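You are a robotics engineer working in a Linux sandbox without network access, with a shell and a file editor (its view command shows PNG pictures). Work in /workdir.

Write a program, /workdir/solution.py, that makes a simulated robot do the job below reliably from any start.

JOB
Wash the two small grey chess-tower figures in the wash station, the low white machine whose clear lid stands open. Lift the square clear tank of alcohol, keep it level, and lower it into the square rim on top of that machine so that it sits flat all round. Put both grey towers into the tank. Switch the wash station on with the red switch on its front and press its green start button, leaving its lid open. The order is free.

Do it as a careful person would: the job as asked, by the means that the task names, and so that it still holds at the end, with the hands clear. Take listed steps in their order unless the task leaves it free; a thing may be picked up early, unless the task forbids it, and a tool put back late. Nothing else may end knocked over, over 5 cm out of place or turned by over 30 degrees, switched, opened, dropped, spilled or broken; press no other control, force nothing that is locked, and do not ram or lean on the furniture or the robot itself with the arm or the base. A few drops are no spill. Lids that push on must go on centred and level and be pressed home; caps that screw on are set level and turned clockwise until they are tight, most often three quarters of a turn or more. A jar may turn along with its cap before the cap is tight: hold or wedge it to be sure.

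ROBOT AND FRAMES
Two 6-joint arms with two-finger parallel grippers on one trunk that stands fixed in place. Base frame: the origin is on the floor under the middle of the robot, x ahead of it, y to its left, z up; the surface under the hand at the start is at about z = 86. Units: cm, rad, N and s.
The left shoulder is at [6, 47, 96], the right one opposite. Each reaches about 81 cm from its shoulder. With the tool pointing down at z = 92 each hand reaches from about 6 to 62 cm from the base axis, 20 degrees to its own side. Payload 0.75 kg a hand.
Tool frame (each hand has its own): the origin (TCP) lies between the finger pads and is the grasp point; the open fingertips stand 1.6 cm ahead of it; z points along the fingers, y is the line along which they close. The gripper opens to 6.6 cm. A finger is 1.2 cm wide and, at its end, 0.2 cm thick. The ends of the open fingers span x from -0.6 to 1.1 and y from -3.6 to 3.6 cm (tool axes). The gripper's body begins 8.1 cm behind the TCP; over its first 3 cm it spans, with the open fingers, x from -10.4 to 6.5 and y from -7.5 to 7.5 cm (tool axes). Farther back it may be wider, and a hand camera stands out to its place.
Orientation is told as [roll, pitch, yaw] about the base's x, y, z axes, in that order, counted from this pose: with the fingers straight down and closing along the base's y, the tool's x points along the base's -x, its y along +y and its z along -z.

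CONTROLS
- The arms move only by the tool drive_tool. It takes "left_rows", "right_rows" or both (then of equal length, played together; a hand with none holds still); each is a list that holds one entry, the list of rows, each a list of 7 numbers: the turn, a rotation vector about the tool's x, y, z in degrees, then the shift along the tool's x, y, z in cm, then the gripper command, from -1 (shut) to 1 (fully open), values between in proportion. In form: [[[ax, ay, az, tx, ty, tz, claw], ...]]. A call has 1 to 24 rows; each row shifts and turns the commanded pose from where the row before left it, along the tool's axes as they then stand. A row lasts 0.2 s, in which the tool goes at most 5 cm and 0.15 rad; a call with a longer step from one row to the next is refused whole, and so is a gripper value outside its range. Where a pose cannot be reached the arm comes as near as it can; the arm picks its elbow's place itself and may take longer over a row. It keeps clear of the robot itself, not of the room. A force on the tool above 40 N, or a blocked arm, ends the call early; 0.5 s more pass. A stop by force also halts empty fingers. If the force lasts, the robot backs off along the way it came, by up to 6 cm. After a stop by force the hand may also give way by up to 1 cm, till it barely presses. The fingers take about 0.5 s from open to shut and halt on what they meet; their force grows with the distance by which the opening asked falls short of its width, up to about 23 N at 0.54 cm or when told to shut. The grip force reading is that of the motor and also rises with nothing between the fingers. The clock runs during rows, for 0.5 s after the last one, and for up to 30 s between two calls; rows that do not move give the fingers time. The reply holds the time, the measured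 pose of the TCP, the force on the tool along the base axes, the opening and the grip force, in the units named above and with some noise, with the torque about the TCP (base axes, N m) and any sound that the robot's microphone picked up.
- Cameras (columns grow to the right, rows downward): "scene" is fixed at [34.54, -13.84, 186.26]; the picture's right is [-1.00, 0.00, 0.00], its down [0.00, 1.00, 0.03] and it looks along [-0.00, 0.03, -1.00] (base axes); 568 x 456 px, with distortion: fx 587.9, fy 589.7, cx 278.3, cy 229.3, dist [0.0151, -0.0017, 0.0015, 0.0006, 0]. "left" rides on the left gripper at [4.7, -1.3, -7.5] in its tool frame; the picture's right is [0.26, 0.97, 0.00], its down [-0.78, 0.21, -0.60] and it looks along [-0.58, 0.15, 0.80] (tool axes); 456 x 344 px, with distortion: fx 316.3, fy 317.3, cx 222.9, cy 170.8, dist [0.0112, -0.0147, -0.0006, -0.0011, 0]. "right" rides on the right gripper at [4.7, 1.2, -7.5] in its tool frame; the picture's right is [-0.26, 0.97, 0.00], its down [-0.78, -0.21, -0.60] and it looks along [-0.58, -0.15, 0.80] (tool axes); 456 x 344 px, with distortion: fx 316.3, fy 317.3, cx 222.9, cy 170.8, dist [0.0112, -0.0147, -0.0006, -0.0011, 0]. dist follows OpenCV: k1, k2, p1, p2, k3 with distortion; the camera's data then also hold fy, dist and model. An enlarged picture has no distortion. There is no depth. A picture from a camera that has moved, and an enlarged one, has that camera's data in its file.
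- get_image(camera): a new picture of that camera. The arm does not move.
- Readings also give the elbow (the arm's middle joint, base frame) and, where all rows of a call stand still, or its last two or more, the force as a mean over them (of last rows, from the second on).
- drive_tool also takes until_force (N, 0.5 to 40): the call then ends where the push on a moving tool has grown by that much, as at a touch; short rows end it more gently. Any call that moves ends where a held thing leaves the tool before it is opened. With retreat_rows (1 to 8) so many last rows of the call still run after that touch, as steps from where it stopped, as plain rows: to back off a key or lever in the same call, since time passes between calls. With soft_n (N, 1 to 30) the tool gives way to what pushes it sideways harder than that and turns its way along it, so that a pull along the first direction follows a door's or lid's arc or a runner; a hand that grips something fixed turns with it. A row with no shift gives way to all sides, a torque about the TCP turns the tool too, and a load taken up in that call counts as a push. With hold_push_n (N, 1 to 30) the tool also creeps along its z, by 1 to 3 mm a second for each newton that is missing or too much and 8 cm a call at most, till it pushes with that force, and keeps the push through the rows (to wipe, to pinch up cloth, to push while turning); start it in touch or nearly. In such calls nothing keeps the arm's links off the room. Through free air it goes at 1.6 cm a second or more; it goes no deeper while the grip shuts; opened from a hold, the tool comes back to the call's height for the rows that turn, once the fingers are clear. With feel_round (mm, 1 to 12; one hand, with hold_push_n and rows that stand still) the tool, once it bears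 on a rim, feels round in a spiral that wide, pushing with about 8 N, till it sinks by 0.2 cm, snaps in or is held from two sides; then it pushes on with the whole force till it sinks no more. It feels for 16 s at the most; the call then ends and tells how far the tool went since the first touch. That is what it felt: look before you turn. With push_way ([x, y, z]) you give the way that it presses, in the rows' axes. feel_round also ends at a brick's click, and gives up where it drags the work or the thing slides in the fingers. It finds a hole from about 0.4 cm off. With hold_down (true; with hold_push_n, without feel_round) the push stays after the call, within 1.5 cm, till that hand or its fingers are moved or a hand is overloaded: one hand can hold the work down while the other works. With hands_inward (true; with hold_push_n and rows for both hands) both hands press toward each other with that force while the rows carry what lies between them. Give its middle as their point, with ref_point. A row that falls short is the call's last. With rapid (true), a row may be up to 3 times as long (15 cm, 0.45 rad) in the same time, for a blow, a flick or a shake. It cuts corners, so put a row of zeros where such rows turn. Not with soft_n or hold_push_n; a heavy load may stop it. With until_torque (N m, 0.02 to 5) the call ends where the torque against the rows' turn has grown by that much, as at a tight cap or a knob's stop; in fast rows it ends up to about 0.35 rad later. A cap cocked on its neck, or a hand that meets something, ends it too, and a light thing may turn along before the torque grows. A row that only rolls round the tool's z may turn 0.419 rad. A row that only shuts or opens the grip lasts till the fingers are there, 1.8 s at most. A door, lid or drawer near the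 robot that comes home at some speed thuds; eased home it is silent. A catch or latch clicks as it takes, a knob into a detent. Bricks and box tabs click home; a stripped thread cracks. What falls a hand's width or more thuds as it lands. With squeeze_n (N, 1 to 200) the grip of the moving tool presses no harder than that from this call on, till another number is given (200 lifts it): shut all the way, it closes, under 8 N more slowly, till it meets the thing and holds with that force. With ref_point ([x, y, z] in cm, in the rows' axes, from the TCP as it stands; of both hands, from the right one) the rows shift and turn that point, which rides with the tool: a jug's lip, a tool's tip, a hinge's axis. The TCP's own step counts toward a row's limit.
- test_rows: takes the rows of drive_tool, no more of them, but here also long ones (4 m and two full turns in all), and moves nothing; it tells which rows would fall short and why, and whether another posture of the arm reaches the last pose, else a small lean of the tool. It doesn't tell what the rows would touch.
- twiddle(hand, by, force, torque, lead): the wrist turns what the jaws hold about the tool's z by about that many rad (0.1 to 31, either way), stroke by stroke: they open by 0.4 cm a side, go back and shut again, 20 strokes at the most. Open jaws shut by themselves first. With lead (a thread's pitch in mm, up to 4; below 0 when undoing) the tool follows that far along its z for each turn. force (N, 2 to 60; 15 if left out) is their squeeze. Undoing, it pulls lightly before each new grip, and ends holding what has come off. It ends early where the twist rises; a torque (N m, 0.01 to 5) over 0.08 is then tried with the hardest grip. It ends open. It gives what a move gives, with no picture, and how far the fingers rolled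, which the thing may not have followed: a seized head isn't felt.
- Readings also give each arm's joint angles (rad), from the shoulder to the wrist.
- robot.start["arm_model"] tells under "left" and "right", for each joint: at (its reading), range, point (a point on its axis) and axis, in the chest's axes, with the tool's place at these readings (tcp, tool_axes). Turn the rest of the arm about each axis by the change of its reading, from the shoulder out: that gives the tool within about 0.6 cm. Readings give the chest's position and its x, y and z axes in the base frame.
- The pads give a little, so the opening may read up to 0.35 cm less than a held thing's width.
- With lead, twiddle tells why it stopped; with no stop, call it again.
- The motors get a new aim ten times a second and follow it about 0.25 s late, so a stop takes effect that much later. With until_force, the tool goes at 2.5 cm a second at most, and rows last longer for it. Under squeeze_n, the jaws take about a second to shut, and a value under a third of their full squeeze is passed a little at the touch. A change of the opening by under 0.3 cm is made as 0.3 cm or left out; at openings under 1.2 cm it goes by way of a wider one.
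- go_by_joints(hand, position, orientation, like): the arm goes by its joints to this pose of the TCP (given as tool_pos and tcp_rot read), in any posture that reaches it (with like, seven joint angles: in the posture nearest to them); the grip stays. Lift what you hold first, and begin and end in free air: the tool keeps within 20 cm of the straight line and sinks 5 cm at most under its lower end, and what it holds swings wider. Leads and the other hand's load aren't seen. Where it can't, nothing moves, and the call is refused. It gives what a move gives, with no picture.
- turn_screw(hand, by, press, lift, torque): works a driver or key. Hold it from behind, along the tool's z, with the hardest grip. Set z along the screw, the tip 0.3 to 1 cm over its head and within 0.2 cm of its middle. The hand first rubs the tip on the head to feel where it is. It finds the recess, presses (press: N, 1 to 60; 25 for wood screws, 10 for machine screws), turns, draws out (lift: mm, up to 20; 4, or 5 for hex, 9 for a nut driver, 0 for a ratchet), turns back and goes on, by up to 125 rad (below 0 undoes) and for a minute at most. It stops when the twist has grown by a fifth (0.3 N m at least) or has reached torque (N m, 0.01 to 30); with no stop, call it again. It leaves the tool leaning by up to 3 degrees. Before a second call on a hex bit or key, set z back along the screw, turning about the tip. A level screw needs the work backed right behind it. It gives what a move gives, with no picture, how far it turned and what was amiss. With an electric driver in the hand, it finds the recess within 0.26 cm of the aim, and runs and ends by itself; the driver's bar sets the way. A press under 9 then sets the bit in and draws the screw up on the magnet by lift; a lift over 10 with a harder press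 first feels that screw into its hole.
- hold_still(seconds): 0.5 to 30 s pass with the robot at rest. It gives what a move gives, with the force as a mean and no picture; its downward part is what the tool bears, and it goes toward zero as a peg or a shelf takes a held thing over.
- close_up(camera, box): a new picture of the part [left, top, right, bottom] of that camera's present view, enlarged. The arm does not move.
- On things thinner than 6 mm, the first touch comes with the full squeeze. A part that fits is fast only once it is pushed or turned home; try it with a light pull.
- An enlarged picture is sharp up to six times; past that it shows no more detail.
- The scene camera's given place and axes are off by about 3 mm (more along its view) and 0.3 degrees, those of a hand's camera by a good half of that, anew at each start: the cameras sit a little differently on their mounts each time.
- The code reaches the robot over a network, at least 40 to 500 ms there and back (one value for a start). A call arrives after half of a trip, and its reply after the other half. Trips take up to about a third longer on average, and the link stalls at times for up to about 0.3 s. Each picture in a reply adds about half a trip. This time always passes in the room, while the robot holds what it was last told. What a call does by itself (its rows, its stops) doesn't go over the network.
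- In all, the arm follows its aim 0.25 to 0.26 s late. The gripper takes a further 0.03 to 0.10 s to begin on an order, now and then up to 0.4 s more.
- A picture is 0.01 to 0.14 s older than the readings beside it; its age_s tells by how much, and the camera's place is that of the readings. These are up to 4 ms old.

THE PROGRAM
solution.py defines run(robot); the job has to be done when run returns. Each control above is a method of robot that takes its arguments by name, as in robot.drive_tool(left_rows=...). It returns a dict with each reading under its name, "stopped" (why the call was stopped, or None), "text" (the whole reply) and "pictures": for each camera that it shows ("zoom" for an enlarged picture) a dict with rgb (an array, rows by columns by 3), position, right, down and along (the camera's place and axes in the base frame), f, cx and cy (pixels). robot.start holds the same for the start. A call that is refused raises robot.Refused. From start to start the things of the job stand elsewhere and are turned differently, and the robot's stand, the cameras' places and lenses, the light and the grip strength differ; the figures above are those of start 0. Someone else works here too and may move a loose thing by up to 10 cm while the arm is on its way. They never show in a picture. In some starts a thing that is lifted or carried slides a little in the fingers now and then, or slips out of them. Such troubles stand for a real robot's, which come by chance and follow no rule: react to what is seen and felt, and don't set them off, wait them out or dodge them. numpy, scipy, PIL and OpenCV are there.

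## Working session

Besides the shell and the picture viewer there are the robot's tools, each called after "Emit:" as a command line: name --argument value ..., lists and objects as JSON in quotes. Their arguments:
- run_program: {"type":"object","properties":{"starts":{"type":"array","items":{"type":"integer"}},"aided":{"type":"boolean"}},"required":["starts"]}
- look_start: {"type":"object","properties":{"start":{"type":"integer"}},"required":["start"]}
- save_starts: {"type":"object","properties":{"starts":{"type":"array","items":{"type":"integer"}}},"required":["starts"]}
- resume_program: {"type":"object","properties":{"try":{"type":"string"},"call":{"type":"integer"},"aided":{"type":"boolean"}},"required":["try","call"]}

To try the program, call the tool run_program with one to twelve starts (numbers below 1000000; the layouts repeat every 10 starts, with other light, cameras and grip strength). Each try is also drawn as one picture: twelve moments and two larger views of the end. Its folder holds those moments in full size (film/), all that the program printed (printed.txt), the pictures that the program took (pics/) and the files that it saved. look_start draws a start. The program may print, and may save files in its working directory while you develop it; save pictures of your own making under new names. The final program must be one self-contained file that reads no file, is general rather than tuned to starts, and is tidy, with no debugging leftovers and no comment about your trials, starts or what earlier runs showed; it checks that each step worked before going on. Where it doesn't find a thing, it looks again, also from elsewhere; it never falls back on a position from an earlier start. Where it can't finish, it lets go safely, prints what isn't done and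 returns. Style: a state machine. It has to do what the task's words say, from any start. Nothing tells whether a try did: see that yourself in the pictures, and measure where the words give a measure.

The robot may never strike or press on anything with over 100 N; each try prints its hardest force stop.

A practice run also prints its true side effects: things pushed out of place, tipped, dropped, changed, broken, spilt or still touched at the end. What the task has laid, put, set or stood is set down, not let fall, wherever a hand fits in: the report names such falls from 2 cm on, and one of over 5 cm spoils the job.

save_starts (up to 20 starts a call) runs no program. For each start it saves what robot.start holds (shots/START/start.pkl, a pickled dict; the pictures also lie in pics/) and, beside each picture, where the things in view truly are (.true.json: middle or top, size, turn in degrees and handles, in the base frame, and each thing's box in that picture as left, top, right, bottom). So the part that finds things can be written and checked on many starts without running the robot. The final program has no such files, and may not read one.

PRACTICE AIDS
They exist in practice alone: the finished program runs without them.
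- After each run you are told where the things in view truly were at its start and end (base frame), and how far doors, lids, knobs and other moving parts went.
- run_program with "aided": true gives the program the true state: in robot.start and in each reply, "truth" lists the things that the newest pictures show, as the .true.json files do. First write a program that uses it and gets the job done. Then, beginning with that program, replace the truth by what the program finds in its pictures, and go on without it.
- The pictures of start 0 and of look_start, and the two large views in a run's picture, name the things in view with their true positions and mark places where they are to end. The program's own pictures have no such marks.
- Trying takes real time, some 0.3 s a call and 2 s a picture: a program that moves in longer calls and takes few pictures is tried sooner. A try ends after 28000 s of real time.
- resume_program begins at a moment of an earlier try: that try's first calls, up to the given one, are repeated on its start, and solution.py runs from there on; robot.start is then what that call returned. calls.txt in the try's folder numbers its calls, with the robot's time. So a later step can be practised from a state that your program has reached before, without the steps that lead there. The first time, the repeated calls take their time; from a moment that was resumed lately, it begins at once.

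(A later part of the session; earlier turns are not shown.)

```bash
cd /workdir/dev; cat p_station.py p_arm.py p_room.py
```

```text
# ---------------------------------------------------------------- the wash station
# Its frame: origin in the middle of the seat, x from front to back, z up.

BODY_HALF, BODY_HEIGHT = 10.5, 6.0
ROUND_RADIUS, ROUND_LEVEL = 1.55, -1.15
RIM_OUT, RIM_IN, RIM_HEIGHT = 7.08, 6.71, 1.2
PANEL_FRONT, PANEL_HALF, PANEL_TOP = 10.72, 9.68, -1.25
SIDES = [X, Y, -X, -Y]


def station_outline(eye):
    """The white body's outline as seen from eye."""
    def past_the_rim(points):
        crossing = points + (eye - points) * ((RIM_HEIGHT - points[:, 2]) / (eye[2] - points[:, 2]))[:, None]
        return np.abs(crossing[:, :2]).max(1) > RIM_OUT + 0.6

    edges = Edges()
    for out in SIDES:
        half = np.cross(Z, out) * (BODY_HALF - 1.6)
        if eye @ out < BODY_HALF:
            axis = out * (BODY_HALF - ROUND_RADIUS) + Z * ROUND_LEVEL
            u, v = (eye - axis) @ out, (eye - axis) @ Z
            angle = np.arctan2(v, u) - np.arccos(ROUND_RADIUS / np.hypot(u, v))
            normal = out * np.cos(angle) + Z * np.sin(angle)
            edges.line(axis + ROUND_RADIUS * normal, half, -normal, keep=past_the_rim)
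        elif out[0] < 0:
            edges.line(out * PANEL_FRONT + Z * PANEL_TOP, half, Z)
            for side in (Y, -Y) * int(-eye[0] - PANEL_FRONT > 0.25 * eye[2]):
                edges.line(out * PANEL_FRONT + side * PANEL_HALF + Z * (PANEL_TOP - 1.5), Z, side, 5)
    return edges


def station_edges(eye):
    """The outline and the edges of the rim's bright top."""
    edges = station_outline(eye)
    for out in SIDES:
        half = np.cross(Z, out) * (RIM_IN - 0.5)
        outside = eye @ out > RIM_OUT
        if outside:
            edges.line(out * RIM_OUT + Z * RIM_HEIGHT, half, -out)
        if not outside or eye @ out - RIM_OUT < 0.7 * eye[2]:
            edges.line(out * RIM_IN + Z * RIM_HEIGHT, half, out)
    return edges


def whiteness(view):
    white = view.rgb[..., 1:].mean(2)
    return blurred(white / np.percentile(white, 98), 0.7)


def fit_station(view, guess, spread, pivot, scale=1.0):
    rough = [Sight(view, np.log(view.rgb[..., 2] + 12), station_outline, 0.35)]
    fine = [Sight(view, whiteness(view), station_edges, 0.012)]
    return best_fit(rough, fine, guess, spread, pivot, scale * np.array([20, 12, 7, 4, 2.5]), (6, 4, 3, 2, 2))


def refit_station(view, station, tank):
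    """From a camera whose place is nearly known, past the tank."""
    screen = Box(station.inv() @ tank, TANK.low, TANK.high)
    sight = Sight(view, whiteness(view), lambda eye: station_edges(eye).past(screen, eye), 0.008)
    return Fit([sight], station, station, spread_of(0.3, 0.3, 0.6, 0.6), view.pose.p, (10, 7, 4, 3, 3))


# ---------------------------------------------------------------- the arms

DOWN = np.diag([-1.0, 1.0, -1.0])
JOINTS = [0, 1, 3, 4, 5, 6]
FULL_GAP, FINGERTIP = 6.6, 1.6
HAND_PARTS = [Box(Pose(), (-3.0, -7.5, -11.0), (3.0, 7.5, -8.1)),      # the fingers' rail
              Box(Pose(), (-10.4, -2.5, -13.0), (-3.0, 2.5, -8.1)),    # the bracket
              Box(Pose(), (3.0, -2.5, -10.0), (6.5, 2.5, -7.0))]       # the camera
HAND_SKIN = np.vstack([part.skin(2.6) for part in HAND_PARTS])
LINK_RADIUS = 3.8
JOINT_PLAY = np.array([0.002, 0.013, 0.005, 0, 0.004, 0])       # rad by which friction holds each joint back
NOTHING = np.zeros((0, 3))


class Trouble(Exception):
    """A step could not be done as planned."""


def finger_points(gap, side):
    """Points on the edges of one finger (tool axes); it tapers from the rail to its tip."""
    s, x, y = grid(np.linspace(0, 1, 7), (-1, 1), (0, 1)).T
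    return np.c_[0.25 * (1 - s) + x * (0.8 + 1.2 * s), side * (gap / 2 + y * (0.3 + 3.7 * s)), FINGERTIP - 8.6 * s]


def hide_fingers(view, tool, gap):
    """Masks the fingers in a picture of their own hand's camera."""
    for side in (1, -1):
        points = finger_points(gap, side)
        view.hide(tool(np.vstack([points[points[:, 2] > -5], (1.5, side * (gap / 2 + 6), -1.5)])), 0.03 * view.f[0])


class Chain:
    """The kinematics of one arm: waist, shoulder, elbow and a three-joint wrist."""

    def __init__(self, start, side):
        model = start["arm_model"][side]
        chest = Pose(start["chest position"], Rotation.from_matrix(np.array(start["chest axes"]).T).as_matrix())
        self.rest = np.array(model["at"])[JOINTS]
        self.low, self.high = np.array(model["range"])[JOINTS].T
        self.points = chest(np.array(model["point"])[JOINTS])
        self.axes = unit(np.array(model["axis"])[JOINTS] @ chest.R.T)
        self.tool = chest @ Pose(model["tcp"], Rotation.from_matrix(np.array(model["tool_axes"]).T).as_matrix())
        self.shoulder, self.elbow, self.wrist = self.points[[1, 2, 4]]
        self.upper, self.fore = np.linalg.norm([self.elbow - self.shoulder, self.wrist - self.elbow], axis=1)

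    def links(self, q):
        """How each link has moved from where the model shows it."""
        frames = [Pose()]
        for k, (point, axis) in enumerate(zip(self.points, self.axes)):
            W = turn(axis * (q[..., k, None] - self.rest[k]))
            frames.append(frames[-1] @ Pose(point - W @ point, W))
        return frames[1:]

    def forward(self, q):
        return self.links(q)[-1] @ self.tool

    def bones(self, q):
        """Points along the middle of the links, from the shoulder to the hand."""
        links = self.links(q)
        return np.concatenate([links[1](np.linspace(self.shoulder, self.elbow, 6)),
                               links[2](np.linspace(self.elbow, self.wrist, 11)),
                               links[5](np.linspace(self.wrist, self.tool(-12 * Z), 4))], -2)

    def span(self, pose):
        """From the shoulder to the wrist."""
        return pose(self.tool.inv()(self.wrist)) - self.shoulder

    def slack(self, pose):
        """How far the arm is from being stretched straight."""
        return self.upper + self.fore - np.linalg.norm(self.span(pose), axis=-1)

    def bends(self, span):
        a, b, d = self.upper, self.fore, np.linalg.norm(span, axis=-1)
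        at_shoulder = np.arccos(np.clip((a * a + d * d - b * b) / (2 * a * d), -1, 1))
        at_elbow = np.arccos(np.clip((a * a + b * b - d * d) / (2 * a * b), -1, 1))
        heading, rise = np.arctan2(span[..., 1], span[..., 0]), np.arcsin(span[..., 2] / d)
        return np.stack([self.axes[0, 2] * heading, -rise - at_shoulder, -at_elbow], -1)

    def solve(self, pose):
        """Joint angles for a pose, with the elbow up."""
        q = np.broadcast_to(self.rest, pose.p.shape[:-1] + (6,)).copy()
        q[..., :3] += self.bends(self.span(pose)) - self.bends(self.wrist - self.shoulder)
        roll, pitch = self.axes[3:5]
        basis = np.c_[roll, pitch, np.cross(roll, pitch)]
        M = basis.T @ (self.links(q)[2].inv() @ pose @ self.tool.inv()).R @ turn(pitch * self.rest[4]) @ basis
        q[..., 3] += np.arctan2(M[..., 1, 0], -M[..., 2, 0])
        q[..., 4] = np.arccos(np.clip(M[..., 0, 0], -1, 1))
        q[..., 5] += np.arctan2(M[..., 0, 1], M[..., 0, 2])
        return wrapped(q, 2 * np.pi)

    def leeway(self, q):
        """How far (rad) the joints are from their ends, and the wrist from being straight."""
        return np.minimum(np.minimum(q - self.low, self.high - q).min(-1), q[..., 4] - 0.3)


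def between(a, b, step, degrees):
    """Evenly spaced poses after a, up to b."""
    d = b.minus(a)
    n = int(max(1, np.ceil(np.linalg.norm(d[:3]) / step), np.ceil(np.degrees(np.linalg.norm(d[3:])) / degrees)))
    return [a.nudged(d * k / n) for k in range(1, n + 1)]


class Drift:
    """The nudge from the motors' reading of the tool to its true pose, learnt from sightings: a Gaussian process
    over the arm's postures, made of offsets in the joints, the base and the tool, of sag, and of a local rest."""

    JOINT_DOUBT = np.radians([1, 1, 1.5, 4, 3, 2.5])
    LOCAL_DOUBT = np.diag(spread_of(0.35, 0.35, 1.2, 1.2) ** 2)
    LEAST_DOUBT = np.diag(spread_of(0.15, 0.15, 0.5, 0.5) ** 2)

    def __init__(self, chain):
        self.chain = chain
        self.postures, self.errors, self.doubts = [], [], []

    def causes(self, q):
        """A column for each cause: the nudge that a likely amount of it makes."""
        links = self.chain.links(q)
        tool = links[-1] @ self.chain.tool
        columns = []
        for link, point, axis, doubt in zip(links, self.chain.points, self.chain.axes, self.JOINT_DOUBT):
            axis = link.R @ axis
            columns.append(doubt * np.concatenate([np.cross(axis, tool.p - link(point)), axis], -1))
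        columns += [0.5 * column * column[..., 2:3] for column in columns[1:3]]
        shifts = [1.0 * axis + 0 * tool.p for axis in (X, Y, Z)] + [0.4 * tool.R[..., k] for k in range(3)]
        return np.stack(columns + [np.concatenate([shift, 0 * shift], -1) for shift in shifts], -1)

    def kinship(self, q):
        """The covariance of the error at q with those at the postures of the sightings."""
        apart = (q[..., None, :] - self.postures)[..., :5] / 0.45
        local = np.exp(-0.5 * (apart ** 2).sum(-1))[..., None, :, None] * self.LOCAL_DOUBT[:, None]
        return self.causes(q) @ self.seen_causes.T + local.reshape(*q.shape, -1)

    def learn(self, q, error, doubt):
        self.postures.append(q)
        self.errors.append(error)
        self.doubts.append(doubt + self.LEAST_DOUBT)
        postures = np.array(self.postures)
        self.seen_causes = np.vstack(self.causes(postures))
        self.weights = np.linalg.solve(np.vstack(self.kinship(postures)) + block_diag(*self.doubts), np.hstack(self.errors))

    def at(self, q):
        return self.kinship(q) @ self.weights if self.postures else 0 * q


class Arm:
    """One arm. Its methods take true poses in the base frame. reading, aim and command are in the motors' terms;
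    the command leads the aim by the joints' play."""

    def __init__(self, robot, side, room):
        self.robot, self.side, self.room = robot, side, room
        self.chain = Chain(robot.start, side)
        self.drift = Drift(self.chain)
        self.opening = FULL_GAP
        self.load = NOTHING
        self.take(robot.start)
        self.aim, self.command, self.way = self.reading, self.reading, np.zeros(6)
        self.camera = View(robot.start["pictures"][side])
        self.camera.pose = self.reading.inv() @ self.camera.pose

    def take(self, reply):
        turned = Rotation.from_euler("xyz", reply[self.side + "_tcp_rot"]).as_matrix()
        self.reading = Pose(reply[self.side + "_tool_pos"], turned @ DOWN)
        self.q = np.array(reply[self.side + "_joint angles"])[JOINTS]
        self.gap = reply[self.side + "_finger_gap"]
        self.heard = str(reply.get("heard", ""))

    @property
    def pose(self):
        return self.reading.nudged(self.drift.at(self.q))

    def posture(self, poses):
        return self.chain.solve(poses.nudged(-self.drift.at(self.chain.solve(poses))))

    def look(self, points=None):
        """A picture of the hand's camera, enlarged round the points if there are any."""
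        pose = self.pose
        view = photo(self.robot, self.side, None if points is None else self.camera.box_round(pose.inv()(points)))
        view.pose = pose @ self.reading.inv() @ view.pose
        hide_fingers(view, pose, self.gap)
        return view

    def looking(self, eye, target, pixel=(225, 150)):
        """The tool's pose that puts the camera at eye, with the target at that pixel."""
        toward = unit(target - eye)
        R = Rotation.align_vectors([toward, unit(np.cross(Z, toward))], [self.camera.rays(pixel), Y], [np.inf, 1])[0]
        return Pose(eye - R.apply(self.camera.pose.p), R.as_matrix())

    def learn(self, known, fit):
        """Learns the drift from a fit, made about the TCP, of a thing whose pose is known."""
        self.drift.learn(self.q, (known @ fit.pose.inv() @ self.pose).minus(self.reading), fit.doubt)

    def hide(self, view):
        """Masks the arm in another camera's picture."""
        pose, bones = self.pose, self.chain.bones(self.q)
        for part in [part.corners() for part in HAND_PARTS] + [finger_points(self.gap, side) for side in (1, -1)]:
            view.hide(pose(part), 0.8 * view.scale_at(pose.p))
        for ends in zip(bones, bones[1:]):
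            view.hide((np.array(ends)[:, None] + 4.5 * np.r_[np.eye(3), -np.eye(3)]).reshape(-1, 3))

    def clearance(self, q, gap=None, ignore=()):
        """The least distance of the arm, the hand and its load from the room's things."""
        gap = max(self.opening, self.gap) if gap is None else gap
        error = self.drift.at(q)
        points = np.vstack([HAND_SKIN, finger_points(gap, 1), finger_points(gap, -1), self.load])
        hand = self.room.distance(self.chain.forward(q).nudged(error)(points), ignore).min(-1)
        links = self.room.distance(self.chain.bones(q) + 0.7 * error[..., None, :3], ignore).min(-1)
        return np.minimum(hand, links - LINK_RADIUS)

    def rows_to(self, aim):
        q = self.chain.solve(aim)
        self.way = np.clip(self.way + wrapped(q - self.chain.solve(self.aim), 2 * np.pi) / 0.001, -1, 1)
        self.aim = aim
        lead = self.chain.forward(q + JOINT_PLAY * self.way).minus(self.chain.forward(q))
        claw = float(np.clip(2 * self.opening / FULL_GAP - 1, -1, 1))
        rows = []
        for command in between(self.command, aim.nudged(lead), 4.8, 8.4):
            step, self.command = self.command.inv() @ command, command
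            rows.append([*np.degrees(rotvec_of(step.R)).tolist(), *step.p.tolist(), claw])
        return rows

    def drive(self, aims):
        """Goes through the aims. Tells whether it got to the last."""
        rows = [row for aim in aims for row in self.rows_to(aim)]
        for first in range(0, len(rows), 24):
            reply = self.robot.drive_tool(**{self.side + "_rows": [rows[first:first + 24]]})
            self.take(reply)
            if reply["stopped"] or "out of reach" in reply["text"]:
                self.aim, self.command, self.way = self.reading, self.reading, np.zeros(6)
                self.take(self.robot.hold_still(seconds=0.5))
                return False
        return True

    def push(self, nudge, step=1.0, degrees=3.0):
        """Moves the command on a straight line, by a nudge or a shift."""
        nudge = np.r_[nudge, np.zeros(6 - len(nudge))]
        return self.drive(between(self.aim, self.aim.nudged(nudge), step, degrees))

    def miss(self, goal):
        return np.linalg.norm(goal.minus(self.pose) * [1, 1, 0.7, 10, 10, 10])

    def reach(self, goal, within=0.2, tries=4, **pace):
        """Goes straight to goal and makes up for the soft joints' lag. Tells whether it came near."""
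        for _ in range(tries):
            if self.miss(goal) < within or not self.push(goal.minus(self.pose), **pace):
                break
        return self.miss(goal) < max(0.8, 2 * within)

    def back_off(self, distance):
        self.push(-distance * self.pose.R[:, 2], 1.5)

    def set_fingers(self, opening):
        self.opening = opening
        self.drive([self.aim] * 3)

    def route(self, goal):
        """Joint angles along the flattest arc to goal that keeps clear of the room."""
        a, b = self.chain.solve(self.aim), self.posture(goal)
        s = np.linspace(0, 1, 33)[:, None]
        bows = grid((0, -0.3, 0.3), (0, -0.15, -0.3, -0.5, -0.8), (0, -0.3, 0.3, 0.6), (0,), (0, -0.5), (0,))
        ends = self.clearance(np.array([a, b]))
        wanted = np.minimum(3.0, np.minimum(ends[0] + 8 * s[:, 0], ends[1] + 8 * (1 - s[:, 0])) - 0.2)
        best, best_spare = None, -np.inf
        for bow in sorted(bows, key=np.linalg.norm):
            q = np.clip(a + (b - a) * s + bow * np.sin(np.pi * s), self.chain.low + 0.03, self.chain.high - 0.03)
            slack = self.chain.slack(self.chain.forward(q))
            if slack.min() < min(slack[0], slack[-1], 8) - 0.5:
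                continue
            spare = (self.clearance(q) - wanted).min()
            if spare > best_spare:
                best, best_spare = q, spare
            if spare >= 0:
                break
        if best_spare < -1.5:
            raise Trouble(f"the {self.side} arm has no free way")
        return best

    def travel(self, goal):
        """Goes to goal through free air."""
        for _ in range(3):
            aims, last = [], self.aim
            poses = self.chain.forward(self.route(goal))
            for k in range(1, 33):
                ahead = poses[min(k + 1, 32)].minus(last)
                if k == 32 or np.linalg.norm(ahead[:3]) > 3.0 or np.linalg.norm(ahead[3:]) > 0.13:
                    aims += between(last, poses[k], 3.0, 7.5)
                    last = poses[k]
            if self.drive(aims):
                return
        raise Trouble(f"the {self.side} arm is held up on its way")


# ---------------------------------------------------------------- the room

TABLE = 86.0
TANK_HALF, TANK_HEIGHT, TANK_GRID = 6.5, 10.0, 2.55
TANK = Box(Pose(), (-TANK_HALF, -TANK_HALF, 0), (TANK_HALF, TANK_HALF, TANK_HEIGHT))
TOWER = Box(Pose(), (-1.4, -1.4, 0), (1.4, 1.4, 5.3))


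class Room:
    """The things that the arms keep clear of, as named lists of boxes above the table."""

    def __init__(self):
        self.things = {}

    def distance(self, points, ignore=()):
        least = points[..., 2] - (-np.inf if "table" in ignore else TABLE)
        for name, boxes in self.things.items():
            for box in boxes * (name not in ignore):
                least = np.minimum(least, box.distance(points))
        return least

    def height_above(self, points):
        """How far the points can sink before one of them meets something."""
        drops = np.arange(0, 60, 0.25)
        return drops[(self.distance(points - drops[:, None, None] * Z).min(1) < 0).argmax()]

    def hide(self, view, *names):
        for name in names:
            for box in self.things.get(name, []):
                view.hide(box.corners())


def station_boxes(station):
    """The body, the rim and the controls."""
    return [Box(station, (-BODY_HALF, -BODY_HALF, -BODY_HEIGHT), (BODY_HALF, BODY_HALF, 0)),
            Box(station, (-RIM_OUT, -RIM_OUT, 0), (RIM_OUT, RIM_OUT, RIM_HEIGHT)),
            Box(station, (-12.4, -9, -4), (-BODY_HALF, 9, -2))]


def lid_boxes(station):
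    return [Box(station, (BODY_HALF, -BODY_HALF, -BODY_HEIGHT), (25, BODY_HALF, 24))]


def machine_boxes(body):
    """The body, the handle and the controls."""
    return [body, Box(body.pose, (-14, -4.5, 9.5), (-10, 4.5, 15.5)), Box(body.pose, (-12.4, -9.5, 2), (-10, 9.5, 4.2))]


def tank_boxes(tank):
    """The four walls."""
    return [Box(tank @ Pose(R=about(Z, 90 * k)), (TANK_HALF - 0.3, -TANK_HALF, 0), TANK.high) for k in range(4)]
```

```bash
cd /workdir/dev; cat p_scene.py p_tank.py p_panel.py p_plan.py
```

```text
# ---------------------------------------------------------------- finding things on the table

TOWER_PROFILE = [(0, 1.65), (0.6, 1.65), (1.3, 1.15), (3.7, 0.97), (3.85, 1.4), (4.55, 1.4), (4.6, 1.3), (5.25, 1.3)]
LYING = Pose((-2.4, 0, 1.65), about(Y, 93.5))
LIQUID_LEVEL, LIQUID_HALF = 7.15, 6.33
MACHINE_HALF = 10.3
PRINTER, CHAMBER = (Box(Pose(), (-MACHINE_HALF, -MACHINE_HALF, 0.5), (MACHINE_HALF, MACHINE_HALF, top)) for top in (30, 20))
REACHED_X, REACHED_Y = (15, 80), (-60, 60)


def ring(radius, z, count=32):
    angles = np.linspace(0, 2 * np.pi, count, endpoint=False)
    return np.c_[radius * np.cos(angles), radius * np.sin(angles), np.full(count, z)]


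def square(half, z, count=7):
    """Points round a square."""
    side = np.c_[np.linspace(-half, half, count, endpoint=False), np.full(count, half), np.full(count, z)]
    return np.vstack(Pose(R=about(Z, np.arange(4) * 90))(side))


def places(xs, ys, z, yaws=(0,)):
    """Level poses on a grid."""
    x, y, yaw = grid(xs, ys, yaws).T
    return Pose(np.c_[x, y, np.full(len(x), z)], about(Z, yaw))


def mean_at(view, image, poses, points, unseen):
    """For each pose: the mean of image over the points; those out of sight count as unseen."""
    pixels = view.pixels((view.pose.inv() @ poses)(points))
    return np.where(view.sees(pixels), view.sample(image, pixels), unseen).mean(-1)


def peaks(points, mark, least, apart, most):
    """The points with the highest marks, the best first, that lie well apart."""
    found, mark = [], mark.copy()
    while mark.max() > least and len(found) < most:
        found.append(points[mark.argmax()])
        mark[np.linalg.norm(points - found[-1], axis=1) < apart] = 0
    return found


def warmth(view, sigma=0.8):
    """How much redder than blue: high on wood, low on all that is grey or white."""
    soft = blurred(view.rgb, sigma)
    return np.log((soft[..., 0] + 8) / (soft[..., 2] + 8))


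def on_wood(view, warm):
    """A function that gives an image's usual value on the bare table."""
    pixels = view.project(places(np.arange(*REACHED_X), np.arange(*REACHED_Y), TABLE).p)
    pixels = pixels[view.sees(pixels)]
    values, light = view.sample(warm, pixels), view.sample(view.rgb[..., 1], pixels)
    pixels = pixels[(values > 0.3) & (values < 0.9) & (light > np.percentile(light, 40))]
    return lambda image: np.median(view.sample(image, pixels))


def spot_station(view):
    """Roughly: the white square of the station's size."""
    blue = blurred(view.rgb[..., 2], 1.0)
    white = np.clip(blue / np.percentile(blue, 98), 0.5, 0.85)
    poses = places(np.arange(*REACHED_X, 1.5), np.arange(*REACHED_Y, 1.5), TABLE + BODY_HEIGHT, np.arange(-45, 45, 9))
    inside = np.vstack([square(9, -0.3, 6), square(4, 0, 2)])
    mark = mean_at(view, white, poses, inside, 0.65) - mean_at(view, white, poses, square(12.5, -2, 6), 0.6)
    return poses[mark.argmax()]


def table_front(view, station):
    """The x, in the station's frame, at which the bright table top ends."""
    xs = np.arange(-45, -12, 0.5)
    pixels = view.project(station(places(xs, np.arange(-30, 31), -BODY_HEIGHT).p)).reshape(len(xs), -1, 2)
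    light, seen = np.log(view.sample(blurred(view.rgb[..., 0], 1.0), pixels) + 12), view.sees(pixels)
    rise = np.clip(light[3:] - light[:-3], -0.5, 0.5) * (seen[3:] & seen[:-3])
    return xs[np.flatnonzero(rise.mean(1) > 0.6 * rise.mean(1).max())[-1]] + 0.5


def find_machines(view, station, front):
    """Boxes round the dark machines to both sides of the station: the red printer, the amber curing chamber."""
    wood = on_wood(view, warmth(view, 1.5))
    r, g, b = (level - wood(level) for level in np.log(blurred(view.rgb, 1.0) + 8).transpose(2, 0, 1))
    red, amber = (r - g > 0.35) & (g - b < 0.3), g - b > 0.55
    dark = np.float32((g < -0.6) | amber)
    boxes = []
    for side in (1, -1):
        poses = station @ places(np.arange(front + MACHINE_HALF + 4, 16, 2), side * np.arange(22, 71, 2), -BODY_HEIGHT)
        mark = mean_at(view, 3 * dark - 2, poses, CHAMBER.skin(4), 0)
        pose = poses[mark.argmax()]
        if mark.max() > 0.04:
            shape = PRINTER if mean_at(view, np.float32(red) - amber, pose, CHAMBER.skin(0.5), 0) > 0.003 else CHAMBER
            sight = Sight(view, -dark, lambda eye: outline([shape.skin(1)], eye, 120), 0.8)
            for reach, step, span in ((12, 1, 6), (1.5, 0.25, 2)):
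                poses = pose @ places(*[np.arange(-reach, reach + 0.1, step)] * 2, 0)
                pose = poses[sight.contrast(pose, poses, span, 0).argmax()]
            boxes.append(Box(pose, shape.low - 0.4, shape.high + 0.4))
    return boxes


def grey_on_bright(view, soft):
    """An image in which grey things are dark, both against wood and against white."""
    return warmth(view, soft) + 0.4 * np.log(blurred(view.rgb[..., 1], soft) + 8)


def tank_outline(eye):
    """The liquid's edge, or the foot of a wall that faces the eye."""
    edges = Edges()
    for out in SIDES:
        facing = eye @ out > TANK_HALF + 0.5 * eye[2]
        middle = out * TANK_HALF if facing else out * LIQUID_HALF + Z * LIQUID_LEVEL
        edges.line(middle, np.cross(Z, out) * (LIQUID_HALF - 0.7), out)
    return edges


def spot_tank(view, station, front):
    """Roughly: the grey square of the tank's size on the table."""
    warm, light = warmth(view, 1.5), blurred(view.rgb[..., 1], 1.5)
    light /= np.percentile(light, 98)
    grey = np.clip((on_wood(view, warm)(warm) - warm) / 0.25, 0, 1) * (light > 0.2) * (light < 0.8)
    poses = station @ places(np.arange(front + 4, 25), np.arange(-50, 51), -BODY_HEIGHT, np.arange(-45, 45, 15))
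    poses = poses[np.abs(station.inv()(poses.p)[:, :2]).max(1) > BODY_HALF + TANK_HALF - 1]
    inside = np.vstack([square(5.2, LIQUID_LEVEL, 4), square(2.5, LIQUID_LEVEL, 2)])
    mark = mean_at(view, grey, poses, inside, 0.4) - 0.7 * mean_at(view, grey, poses, square(8, LIQUID_LEVEL, 5), 0.3)
    return poses[mark.argmax()] if mark.max() > 0.35 else None


def fit_tank(view, guess, spread, pivot):
    """The tank on the table, by its liquid's grey against the wood."""
    cm = view.scale_at(guess(LIQUID_LEVEL * Z))
    soft = max(0.8, 0.06 * cm)
    image = grey_on_bright(view, soft)
    return best_fit([Sight(view, image, tank_outline, 0.25)], [Sight(view, image, tank_outline, 0.015 / soft)],
                    guess, spread, pivot, cm * np.array([1.6, 0.9, 0.5, 0.3]), cm * np.array([0.6, 0.4, 0.4]), 0.85, 2)


def towers_in_tank(view, tank):
    """Their feet. A tower is a solid grey patch among the wires, between which the wood shows."""
    cm = view.scale_at(tank(LIQUID_LEVEL * Z))
    disc = cv2.getStructuringElement(cv2.MORPH_ELLIPSE, (int(1.9 * cm) | 1,) * 2)
    solid = cv2.dilate(warmth(view, max(0.8, 0.1 * cm)), disc)
    points = tank(grid(*[np.arange(-5, 5.1, 0.25)] * 2, (6.5,)))
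    warm = view.sample(solid, view.project(points))
    return [point - (6.5 - TANK_GRID) * Z for point in peaks(points, np.percentile(warm, 65) - warm, 0.1, 3.9, 2)]


def tower_outline(eye):
    return outline([np.vstack([ring(r, z) for z, r in np.linspace(low, high, 4)])
                    for low, high in zip(TOWER_PROFILE, TOWER_PROFILE[1:])], eye)


def spot_towers(view, station, front):
    """Roughly, the likeliest first: the middles of small grey things on the table."""
    warm, light = warmth(view, 1.0), blurred(view.rgb[..., 1], 1.0)
    wood = on_wood(view, warm)
    grey = np.clip((wood(warm) - warm) / 0.35, 0, 1) * (light < 1.25 * wood(light))
    xs, ys = np.arange(front + 1, 20, 0.5), np.arange(-45, 45, 0.5)
    poses = station @ places(xs, ys, 2.2 - BODY_HEIGHT)
    inside = np.vstack([ring(1.0, 0, 8), ring(0.4, 0, 4)])
    mark = mean_at(view, grey, poses, inside, 0) - mean_at(view, grey, poses, ring(3.4, 0, 16), 0.1)
    return peaks(poses.p, mark, 0.45, 3.2, 5)


def fit_tower(view, guess, spread):
    cm = view.scale_at(guess.p)
    soft = max(1.0, 0.04 * cm)
    image = warmth(view, soft)
    return best_fit([Sight(view, image, tower_outline, 0.25)], [Sight(view, image, tower_outline, 0.03 / soft)], guess,
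                    spread, guess(2.5 * Z), cm * np.array([1.0, 0.5, 0.25, 0.12]), cm * np.array([0.25, 0.17, 0.17]), 0.75, 2)


def tower_at(view, spot):
    """The fit of a tower near the spot, standing or lying, or None where the outline is not a tower's."""
    place = Pose([*spot[:2], TABLE])
    fit = fit_tower(view, place, spread_of(0.7, 0.01, 0.01, 0.01))
    if fit.share < 0.85:
        lying = [fit_tower(view, place @ Pose(R=about(Z, yaw)) @ LYING, spread_of(0.7, 0.01, 0.01, 15))
                 for yaw in range(0, 360, 45)]
        fit = max([fit] + lying, key=lambda fit: fit.share * (fit.hit.sum() > 25))
    return fit if fit.share > 0.6 and fit.hit.sum() > 25 else None


def sight_tower(view, tower):
    """The tower's pose in a near view of a hand's camera, or None."""
    fit = fit_tower(view, tower, spread_of(1.0, 0.5, 1.5, 0.01 if tower.tilt < 45 else 8))
    if fit.share < 0.5 or fit.visible.sum() < 30:
        return None
    axes = about(Z, np.degrees(fit.pose.minus(tower)[5]) * (tower.tilt > 45)) @ tower.R
    return Pose(fit.pose(3.5 * Z) - 3.5 * axes[:, 2], axes)


def hide_black(view):
    light = blurred(view.rgb.max(2), 0.7)
    view.free &= cv2.erode(np.uint8(light > 0.22 * np.percentile(light, 98)), np.ones((3, 3)))


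def changed_area(before, after, tank):
    """How many cm2 round the tank have turned from wood to grey, or back, between two views of the same camera."""
    pixels = before.project(tank(grid(*[np.arange(-9.5, 9.6, 0.5)] * 2, (LIQUID_LEVEL,))))
    for view in (before, after):
        hide_black(view)
    change = np.abs(before.sample(warmth(before, 2.0) - warmth(after, 2.0), pixels))
    return 0.25 * ((change > 0.18) & before.sees(pixels) & after.sees(pixels)).sum()


# ---------------------------------------------------------------- the tank over the rim

TANK_ROUND = 0.75
FULL_LEVEL = 7.35       # of the liquid, with the towers in it


def on_liquid(pose):
    """The level frame in which the liquid's surface keeps its place."""
    return Pose(pose(LIQUID_LEVEL * Z) - LIQUID_LEVEL * Z, about(Z, pose.yaw))


def far_liquid_edges(eye):
    edges = Edges()
    for out in SIDES:
        if eye @ out < 0:
            edges.line(out * LIQUID_HALF + Z * FULL_LEVEL, np.cross(Z, out) * (LIQUID_HALF - 0.7), Z, 16)
    return edges


def tank_feet(eye):
    """The lower edges of the walls that face the eye."""
    edges = Edges()
    for out in SIDES:
        if eye @ out > TANK_HALF + 2:
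            edges.line(out * TANK_HALF, np.cross(Z, out) * (TANK_HALF - 0.8), -Z)
    return edges


def tank_uprights(eye):
    """The rounded upright edges that bound the tank's outline."""
    edges = Edges()
    for side in (1, -1):
        axes = square(TANK_HALF - TANK_ROUND, 3.6, 1)
        outs = side * unit(np.cross(Z, axes - eye))
        k = ((axes * outs).sum(1)).argmax()
        edges.line(axes[k] + TANK_ROUND * outs[k], 3.2 * Z, outs[k], 30)
    return edges


def unlike_tank(view, tank):
    """From 0 where the picture has the filled tank's grey to 1 where it differs."""
    pixels = view.project(tank(grid(*[np.linspace(-5, 5, 7)] * 2, (4, 5.5, 7))))
    pixels = pixels[view.sees(pixels)]
    light, warm = np.log(blurred(view.rgb[..., 1], 0.8) + 8), warmth(view, 1.0)
    light, warm = (image - np.median(view.sample(image, pixels)) for image in (light, warm))
    return np.clip(np.hypot(light / 0.45, warm / 0.22), 0.3, 1)


def fit_tank_over_rim(view, guess, spread):
    light = np.log(blurred(view.rgb.mean(2), 0.6) + 8)
    colour, unlike = np.dstack([blurred(light, 0.6), 1.5 * warmth(view, 1.0)]), unlike_tank(view, guess)
    rough = [Sight(view, unlike, tank_uprights, 0.5), Sight(view, unlike, far_liquid_edges, 0.5, on_liquid)]
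    fine = [Sight(view, light, tank_feet, 0.025), Sight(view, colour, tank_uprights, 0.05),
            Sight(view, colour, far_liquid_edges, 0.05, on_liquid)]
    return best_fit(rough, fine, guess, spread, guess(5 * Z), (12, 7, 4), (12, 8, 6, 4, 3, 3), 0.92)


def sight_tank_over_rim(view, station, guess, spread, holder):
    """The tank's pose, measured against the station in the same picture, or None. The holder arm may be in the way."""
    fit = refit_station(view, station, guess)
    if fit.share < 0.5:
        return None
    view.pose = station @ fit.pose.inv() @ view.pose
    holder.hide(view)
    for side in (90, 180):
        view.hide(Box(station @ Pose(R=about(Z, side)), (RIM_IN, -RIM_OUT, 0), (RIM_OUT, RIM_OUT, RIM_HEIGHT)).corners())
    fit = fit_tank_over_rim(view, guess, spread)
    return fit.pose if fit.share > 0.55 else None


# ---------------------------------------------------------------- the station's controls

PANEL_BOTTOM = -4.4
SWITCH_OFF, SWITCH_TRAVEL = np.array([-11.6, 8.4, -2.9]), 1.4
BUTTON_FACE, BUTTON_RADIUS = np.array([-11.5, -7.9, -2.9]), 1.0
DISPLAY = Box(Pose(), (-PANEL_FRONT, -5.5, -4.2), (-PANEL_FRONT, 4.2, -1.5))
RED, GREEN = 0, 1


def panel_edges(eye):
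    """Where the dark front panel meets the white body."""
    edges = Edges().line(-X * PANEL_FRONT + Z * PANEL_TOP, Y * (PANEL_HALF - 0.4), Z, 40)
    for side in (Y, -Y):
        edges.line(-X * PANEL_FRONT + side * PANEL_HALF + Z * (PANEL_TOP - 1.4), 1.1 * Z, side, 10)
    return edges


def faint_front_edges(eye):
    """The panel's foot, and the far edge of the rim's top."""
    edges = Edges().line(-X * PANEL_FRONT + Z * PANEL_BOTTOM, Y * (PANEL_HALF - 0.4), -Z, 40)
    return edges.line(-X * RIM_IN + Z * RIM_HEIGHT, Y * (RIM_IN - 0.5), -Z, 30)


def button_outline(eye):
    return outline([Pose(BUTTON_FACE, about(Y, 90))(np.vstack([ring(BUTTON_RADIUS, 0), ring(BUTTON_RADIUS, 0.7)]))], eye, 30)


def tint(view, channel):
    """How much one colour channel outweighs the others."""
    soft = np.log(blurred(view.rgb, 0.8) + 12)
    return soft[..., channel] - np.delete(soft, channel, 2).max(2)


def fit_panel(view, guess, spread, pivot):
    light = np.log(blurred(view.rgb.mean(2), 0.7) + 12)
    green = -tint(view, GREEN)
    rough = [Sight(view, light, panel_edges, 1.0), Sight(view, green, button_outline, 0.8)]
    fine = [Sight(view, light, panel_edges, 0.1), Sight(view, light, faint_front_edges, 0.03),
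            Sight(view, green, button_outline, 0.04)]
    return best_fit(rough, fine, guess, spread, pivot, (14, 8, 4, 2.5), (6, 4, 3, 3), 0.85)


def on_front(view, station, image, x, ys, zs):
    """The (y, z) of those points of an upright plane at the station's front at which image is set."""
    points = grid((x,), np.arange(*ys, 0.05), np.arange(*zs, 0.05))
    return points[view.sample(np.float32(image) * view.free, view.project(station(points))) > 0.5, 1:]


def switch_slid(view, station):
    """How far the red switch stands from OFF, or None where it is not seen."""
    red = on_front(view, station, tint(view, RED) > 0.55, SWITCH_OFF[0], (5, 10.5), (-4.2, -1.5))
    return SWITCH_OFF[1] - np.median(red[:, 0]) if len(red) > 150 else None


def message(view, station):
    """What the display says, told by where its words part. Empty where it is dark."""
    r, _, b = blurred(view.rgb, 0.8).transpose(2, 0, 1)
    lit = on_front(view, station, (b > 80) & (b > r + 15), *DISPLAY.low[:1], *zip(DISPLAY.low[1:], DISPLAY.high[1:]))
    if len(lit) < 200:
        return ""
    columns, counts = np.unique(-lit[:, 0], return_counts=True)
    columns = columns[counts > 1]
    k = np.diff(columns).argmax()
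    if columns[k + 1] - columns[k] < 0.3:
        return "READY"
    return "NO TANK" if 2 * columns[k] < columns[0] + columns[-1] else "CLOSE LID"


# ---------------------------------------------------------------- choosing grasps

TOWER_HOVER, TANK_HOVER = Pose((1.7, 0, -5.5)), Pose((0, 0, -8))
ROUND_TOWER, OFF_TOWER, ROUND_WALL = 5.4, 3.8, 2.8      # openings of the fingers
WALL_GRIP = (0, 6.35, 6.5)
CARRY_HEIGHT, ARRIVAL_HEIGHT = 5.5, 4.4                 # of the tank's bottom above the seat
BEYOND, DIP = 0.7, 3.0                                  # cm and degrees, each way, for feeling into the rim
DROOP = 7.3                                             # degrees by which the tank sinks in the fingers


def leaning(heading, lean, bank=0):
    """Tool axes with the fingers pointing lean degrees off straight down toward heading, and banked sideways."""
    return about(Z, heading) @ about(X, bank) @ about(Y, -lean) @ DOWN


def comfort(arm, poses, gap, ignore=(), slack_wanted=7):
    """A mark for each pose: 0 where the arm is at ease and clear of the room, below -50 where it will not do."""
    q = arm.posture(poses)
    slack, leeway = arm.chain.slack(poses.nudged(-arm.drift.at(q))), arm.chain.leeway(q)
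    mark = -0.2 * np.maximum(slack_wanted - slack, 0) ** 2 - 20 * np.maximum(0.15 - leeway, 0) - 0.3 * np.abs(q[..., 3])
    usable = (slack > 2.5) & (leeway > 0.05)
    clearance = np.zeros(usable.shape)
    clearance[usable] = arm.clearance(q[usable], gap, ignore) if usable.any() else 0
    return mark - 2 * np.maximum(2.2 - clearance, 0) ** 2 - 100 * (clearance <= 0)


def best_of(mark, what):
    if mark.max() < -50:
        raise Trouble(f"no way to {what}")
    return mark.argmax()


class Pick:
    """The best grasp of a tower that stands or lies, among these leans and banks of the hand."""

    def __init__(self, arm, tower, leans, banks):
        if tower.tilt < 45:
            heading, lean, bank = grid(np.arange(-180, 180, 10), leans, banks).T
            poses = Pose(tower(4.5 * Z), leaning(heading, lean, bank))
        else:
            along = np.degrees(np.arctan2(tower.R[1, 2], tower.R[0, 2]))
            heading, lean, bank = grid(along + grid((0, 180), (-12, 0, 12)).sum(1), np.clip(leans, -10, 30), (0,)).T
            poses = Pose(tower(2.5 * Z), leaning(heading, lean)) @ Pose(-0.7 * Z)
        mark = np.minimum(comfort(arm, poses, ROUND_TOWER, ["table", "target"]),
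                          comfort(arm, poses @ TOWER_HOVER, FULL_GAP, ["target"]))
        mark -= 0.02 * np.abs(lean - 5) + 0.06 * np.abs(bank) + 3 * np.abs(poses.R[:, :, 1] @ tower.R[:, 2]) * (tower.tilt > 45)
        k = mark.argmax()
        self.arm, self.mark, self.pose, self.lean, self.bank = arm, mark[k], poses[k], lean[k], bank[k]
        self.height = self.pose.p[2] - TABLE

    def over(self, spots, headings, reliefs):
        """Tool poses that set the tower on the spots, tipped by the reliefs at the most, and a mark for that."""
        k, heading, relief = grid(np.arange(len(spots)), headings, reliefs).T
        poses = Pose(spots[k.astype(int)] + self.height * Z, leaning(heading, self.lean + relief, self.bank / 2))
        return poses, -0.06 * np.abs(relief)


def plan_relay(pick, taker, station, front):
    """Where the tower goes on the table, so that the other arm can take it."""
    spots = station(grid(np.arange(front + 3, -BODY_HALF - 4.5, 1.5), np.arange(-12, 21, 2), (-BODY_HEIGHT,)))
    poses, mark = pick.over(spots, np.arange(-110, 1, 15), (-8, 0, 8))
    heading = np.degrees(np.arctan2(*(poses.p - taker.chain.shoulder)[:, 1::-1].T))
    mark += comfort(pick.arm, poses, ROUND_TOWER, ["table"])
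    mark += 2 * comfort(taker, Pose(poses.p, leaning(heading, 10)), FULL_GAP, ["table"])
    return poses[best_of(mark, "pass the tower on")]


def plan_dunk(pick, tank):
    """Where the tower goes in the tank: on the wire grid, away from the side walls by which the tank is lifted."""
    spots = tank(grid((2.8, 2.3, -2.3, -2.8), (0,), (TANK_GRID + 0.3,)))
    poses, mark = pick.over(spots, tank.yaw + np.array([0, -15, 15]), (-16, -8, 0, 8))
    mark += np.minimum(comfort(pick.arm, poses, OFF_TOWER), comfort(pick.arm, poses.shifted(10 * Z), OFF_TOWER))
    return poses[best_of(mark + 0.02 * (poses.p - tank.p) @ tank.R[:, 0], "reach into the tank")]


def plan_wall_grip(arm, tank, station):
    """The tool's pose in the tank's frame, and the tank's pose on the seat."""
    wall, way, lean, quarter = grid(np.arange(4) * 90, (0, 180), (10, 16, 23, 30), np.arange(4) * 90).T
    grips = Pose(R=about(Z, wall)) @ Pose(WALL_GRIP, leaning(way, lean))
    seats = station @ Pose(R=about(Z, quarter))
    first, last = tank @ grips, seats @ grips
    swing = wrapped(seats.yaw - tank.yaw, 360)
    mark = np.min([comfort(arm, poses, gap, ["tank"], slack) for poses, gap, slack in (
        (first, ROUND_WALL, 9), (first @ TANK_HOVER, FULL_GAP, 6), (first.shifted(12 * Z), 0, 9),
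        (last, ROUND_WALL, 10), (last.shifted(ARRIVAL_HEIGHT * Z), 0, 10))], 0)
    unwinds = np.abs(arm.posture(last)[:, 5] - arm.posture(first)[:, 5]) > 2.6
    k = best_of(mark - 0.04 * np.abs(lean - 16) - 0.004 * np.abs(swing) - 20 * unwinds, "carry the tank to the seat")
    return grips[k], seats[k]


def plan_carry(room, start, end):
    """The tank's poses from start to end, bowed toward the robot where the lid or a machine is near."""
    s = np.linspace(0, 1, 37)[:, None]
    move = end.minus(start)
    ways = [start.nudged(move * s - bow * np.sin(np.pi * s) * np.r_[X, 0, 0, 0]) for bow in (0, 2, 4, 7)]
    spare = [min(room.distance(way(TANK.skin(2))).min(), 2.0) for way in ways]
    return ways[np.argmax(spare)]
```

```bash
cd /workdir/dev; sed -n 1,270p p_job.py
```

```text
# ---------------------------------------------------------------- the job

ATTEMPTS = 4
SEATING = "the tank does not sit in the rim"
PARKED = {"left": Pose((20, 36, 112), leaning(-35, 10)), "right": Pose((20, -36, 112), leaning(35, 10))}
LOOKOUTS = {"left": ((22, 15, 125), (45, 5, 86)), "right": ((22, -15, 125), (45, -18, 86))}
STATION_LOOKS = {"left": ((-25, 24, 20), (0, 0, 4), (200, 210)), "right": ((-20, -14, 21), (-2, 0, 0), (225, 170))}
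AT_PANEL = leaning(0, 40)
PANEL_HOVER = Pose((1, 0, -7))


def round_about(point, half):
    return Box(Pose(point), [-half] * 3, [half] * 3).corners()


class Job:
    """The state machine. A state is a method that returns the next state; Trouble leads to recover."""

    def __init__(self, robot):
        self.robot, self.room = robot, Room()
        self.arms = self.left, self.right = [Arm(robot, side, self.room) for side in ("left", "right")]
        self.overview = View(robot.start["pictures"]["scene"])
        self.parts = {"the wash station is not found": self.orient,
                      "the towers are not both in the tank": self.survey_towers,
                      SEATING: self.survey_tank,
                      "the station is not switched on": self.switch_on,
                      "the start button is not pressed": self.press_start}
        self.part, self.done, self.failures = None, set(), Counter()
        self.station = self.front = self.tank = self.tower = None
        self.towers = []
        self.pick, self.relayed, self.dunked, self.lost = None, False, 0, 0
        self.home = self.seat = self.grip = self.hold = self.droop = self.rest_gap = None

    def run(self):
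        state = self.choose
        while state:
            try:
                state = state()
            except (Trouble, self.robot.Refused) as trouble:
                print(f"{state.__name__}: {trouble}")
                self.failures[self.part] += 1
                state = self.finish if state == self.recover else self.recover

    # -------- states that steer

    def choose(self):
        for self.part, state in self.parts.items():
            if self.part not in self.done:
                if self.failures[self.part] < ATTEMPTS:
                    return state
                if state in (self.orient, self.switch_on):
                    break
        return self.finish

    def succeed(self):
        self.done.add(self.part)
        return self.choose

    def recover(self):
        """Puts back what a hand holds and clears the hands."""
        if self.pick:
            self.set_tower_down(self.pick.pose, 4, ROUND_TOWER)
        if self.hold:
            self.put_tank_back()
        self.park()
        return self.choose

    def finish(self):
        for arm in self.arms:
            try:
                if len(arm.load):
                    down = -Z * self.room.height_above(arm.pose(arm.load))
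                    if self.hold:
                        place = Pose(self.carried().p + down, about(Z, self.carried().yaw))
                        self.rest_tank(place)
                        self.let_tank_go(place)
                    else:
                        arm.push(down, 0.5)
                        self.let_go(arm, OFF_TOWER, 8 * Z)
                self.park(arm)
            except (Trouble, self.robot.Refused) as trouble:
                print(f"finish: {trouble}")
        undone = [part for part in self.parts if part not in self.done]
        print("Not done: " + "; ".join(undone) + "." if undone else "The job is done.")

    # -------- looking

    def park(self, *arms):
        for arm in arms or self.arms:
            if arm.miss(PARKED[arm.side]) > 5:
                if arm.clearance(arm.q) < 1.5:
                    arm.back_off(6)
                arm.opening = FULL_GAP
                arm.travel(PARKED[arm.side])

    def overhead(self, points=None):
        view = photo(self.robot, "scene", None if points is None else self.overview.box_round(points))
        for arm in self.arms:
            arm.hide(view)
        if points is None:
            self.overview = view
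        return view

    def lookouts(self):
        """Ways to picture the table: twice from above, then from each hand."""
        self.park()
        yield from [self.overhead] * 2
        for arm in self.arms:
            arm.travel(arm.looking(*np.array(LOOKOUTS[arm.side], float)))
            yield arm.look
            self.park(arm)

    def find(self, finder, what):
        for look in self.lookouts():
            if finder(look):
                return self.park()
        raise Trouble(f"{what} not in sight")

    def find_station(self, view):
        for guess in [self.station, None] if self.station else [None]:
            guess = guess or spot_station(view)
            fit = fit_station(view, guess, spread_of(1, 0.01, 0.01, 4), guess.p, view.scale_at(guess.p) / 20)
            if fit.share > 0.6 and fit.visible.sum() > 50:
                self.station = fit.pose
                self.room.things.update(station=station_boxes(fit.pose), lid=lid_boxes(fit.pose))
                return True
        return False

    def find_furniture(self, look):
        view = look()
        if not self.find_station(view):
            return False
        self.front = table_front(view, self.station)
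        self.room.things["machines"] = [box for body in find_machines(view, self.station, self.front)
                                        for box in machine_boxes(body)]
        return True

    def find_tank(self, look, view=None):
        """The tank on the table, and the towers in it."""
        view = view or look()
        self.find_station(view)
        self.room.hide(view, "station", "machines")
        guess = spot_tank(view, self.station, self.front)
        if guess is None:
            return False
        close = look(round_about(guess(5 * Z), 9))
        fit = fit_tank(close, guess, spread_of(1, 0.01, 0.01, 6), guess.p)
        if fit.share < 0.55 or fit.visible.sum() < 50:
            return False
        self.place_tank(Pose(fit.pose.p, about(Z, wrapped(fit.pose.yaw, 90))))
        inside = towers_in_tank(close, self.tank)[:self.dunked + self.lost]
        self.room.things["washing"] = [Box(Pose(foot), TOWER.low, TOWER.high) for foot in inside]
        return True

    def place_tank(self, pose):
        self.tank = pose
        self.room.things["tank"] = tank_boxes(pose)

    def find_towers(self, look):
        """Tells whether both towers are accounted for, on the table or in the tank."""
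        view = look()
        if not self.find_tank(look, view):
            return False
        missing = 2 - max(len(self.room.things["washing"]), self.dunked)
        view.hide(self.tank(TANK.corners()))
        self.room.things.update(target=[], towers=[])
        fits = []
        for spot in spot_towers(view, self.station, self.front):
            if self.room.distance(spot) > 0:
                close = look(round_about(spot, 4.5))
                self.room.hide(close, "station", "machines", "tank")
                fits.append(tower_at(close, spot))
        self.towers = []
        for fit in sorted(filter(None, fits), key=lambda fit: -fit.hit.sum()):
            apart = all(np.linalg.norm(fit.pose(2.5 * Z) - other(2.5 * Z)) > 2 for other in self.towers)
            if apart and (len(self.towers) < missing or fit.hit.sum() > 55):
                self.towers.append(fit.pose)
        self.room.things["towers"] = [Box(tower, TOWER.low, TOWER.high) for tower in self.towers]
        return len(self.towers) > 0 or missing == 0

    def station_look(self, arm, shift=0 * Z):
        eye, target, pixel = STATION_LOOKS[arm.side]
        return arm.looking(self.station(eye + shift), self.station(target), pixel)

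    def calibrate(self, arm):
        """Learns the arm's drift from a look at the station."""
        for shift in (0 * Z, 2 * Z - 2 * X):
            arm.travel(self.station_look(arm, shift))
            fit = fit_station(arm.look(), self.station, spread_of(0.8, 0.8, 3.5, 3.5), arm.pose.p)
            if fit.share > 0.8 and fit.visible.sum() > 80:
                return arm.learn(self.station, fit)
        raise Trouble(f"the {arm.side} camera does not make out the station")

    def hover_over_tower(self, arm, hover):
        """Brings the tool to hover, in the tower's frame, and takes the tower's pose as the hand sees it there."""
        arm.travel(self.tower @ hover)
        for _ in range(3):
            arm.reach(self.tower @ hover, 0.4)
            seen = sight_tower(arm.look(), self.tower)
            if seen is None:
                raise Trouble("the tower is not where it was")
            moved, self.tower = np.linalg.norm(seen.p - self.tower.p), seen
            if moved < 1.5:
                return
        raise Trouble("the tower does not stay in place")

    def hover_over_tank(self, hover):
        """Brings the right tool to hover, and checks that the tank still stands where it was found."""
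        self.right.travel(hover)
        self.right.reach(hover, 0.3)
        if changed_area(self.overview, self.overhead(), self.tank) > 12:
            raise Trouble("the tank is not where it was")

    # -------- finding the way about

    def orient(self):
        self.find(self.find_furniture, "the wash station is")
        self.find(self.find_towers, "the tank or the towers are")
        for arm in self.arms:
            self.calibrate(arm)
            self.park(arm)
        return self.succeed()

    # -------- the towers

    def survey_towers(self):
        self.find(self.find_towers, "the tank or a tower is")
        if not self.towers:
            return self.succeed()
        self.towers.sort(key=lambda tower: np.linalg.norm(tower.p - self.right.chain.shoulder))
        self.tower = self.towers.pop(self.failures[self.part] // 2 % len(self.towers))
        self.room.things["target"] = [Box(self.tower, TOWER.low, TOWER.high)]
        self.room.things["towers"] = [Box(tower, TOWER.low, TOWER.high) for tower in self.towers]
        return self.fetch_tower

    def fetch_tower(self):
        pick = Pick(self.right, self.tower, (0, 10, 18), (0,))
        if pick.mark < (-8 if self.relayed else -1.5):
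            other = Pick(self.left, self.tower, np.arange(-10, 51, 10), np.arange(-20, 21, 10))
            pick = (pick, other)[best_of(np.array([pick.mark, other.mark + 2]), "take the tower")]
        arm, grasp = pick.arm, self.tower.inv() @ pick.pose
        self.hover_over_tower(arm, grasp @ TOWER_HOVER)
        pick.pose = self.tower @ grasp
        arm.opening = ROUND_TOWER
        if not arm.reach(pick.pose):
            raise Trouble("the fingers do not get round the tower")
        arm.set_fingers(0)
        self.pick, arm.load = pick, arm.pose.inv()(self.tower(TOWER.corners()))
        self.room.things["target"] = []
        self.check_tower()
        arm.push(6 * Z)
        self.check_tower()
        return self.dunk_tower if arm is self.right else self.relay_tower

    def holds_tower(self):
        return 1.4 < self.pick.arm.gap < 3.4

    def check_tower(self):
        if not self.holds_tower():
            raise Trouble("the tower is not in the fingers")

    def set_tower_down(self, pose, height, opening):
        """Tells whether the tower was still in the fingers when it stood."""
        arm = self.pick.arm
        if self.holds_tower() and arm.miss(pose) > height + 1.5:
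            arm.travel(pose.shifted(height * Z))
        if self.holds_tower():
            arm.reach(pose.shifted(height * Z), 0.4)
```

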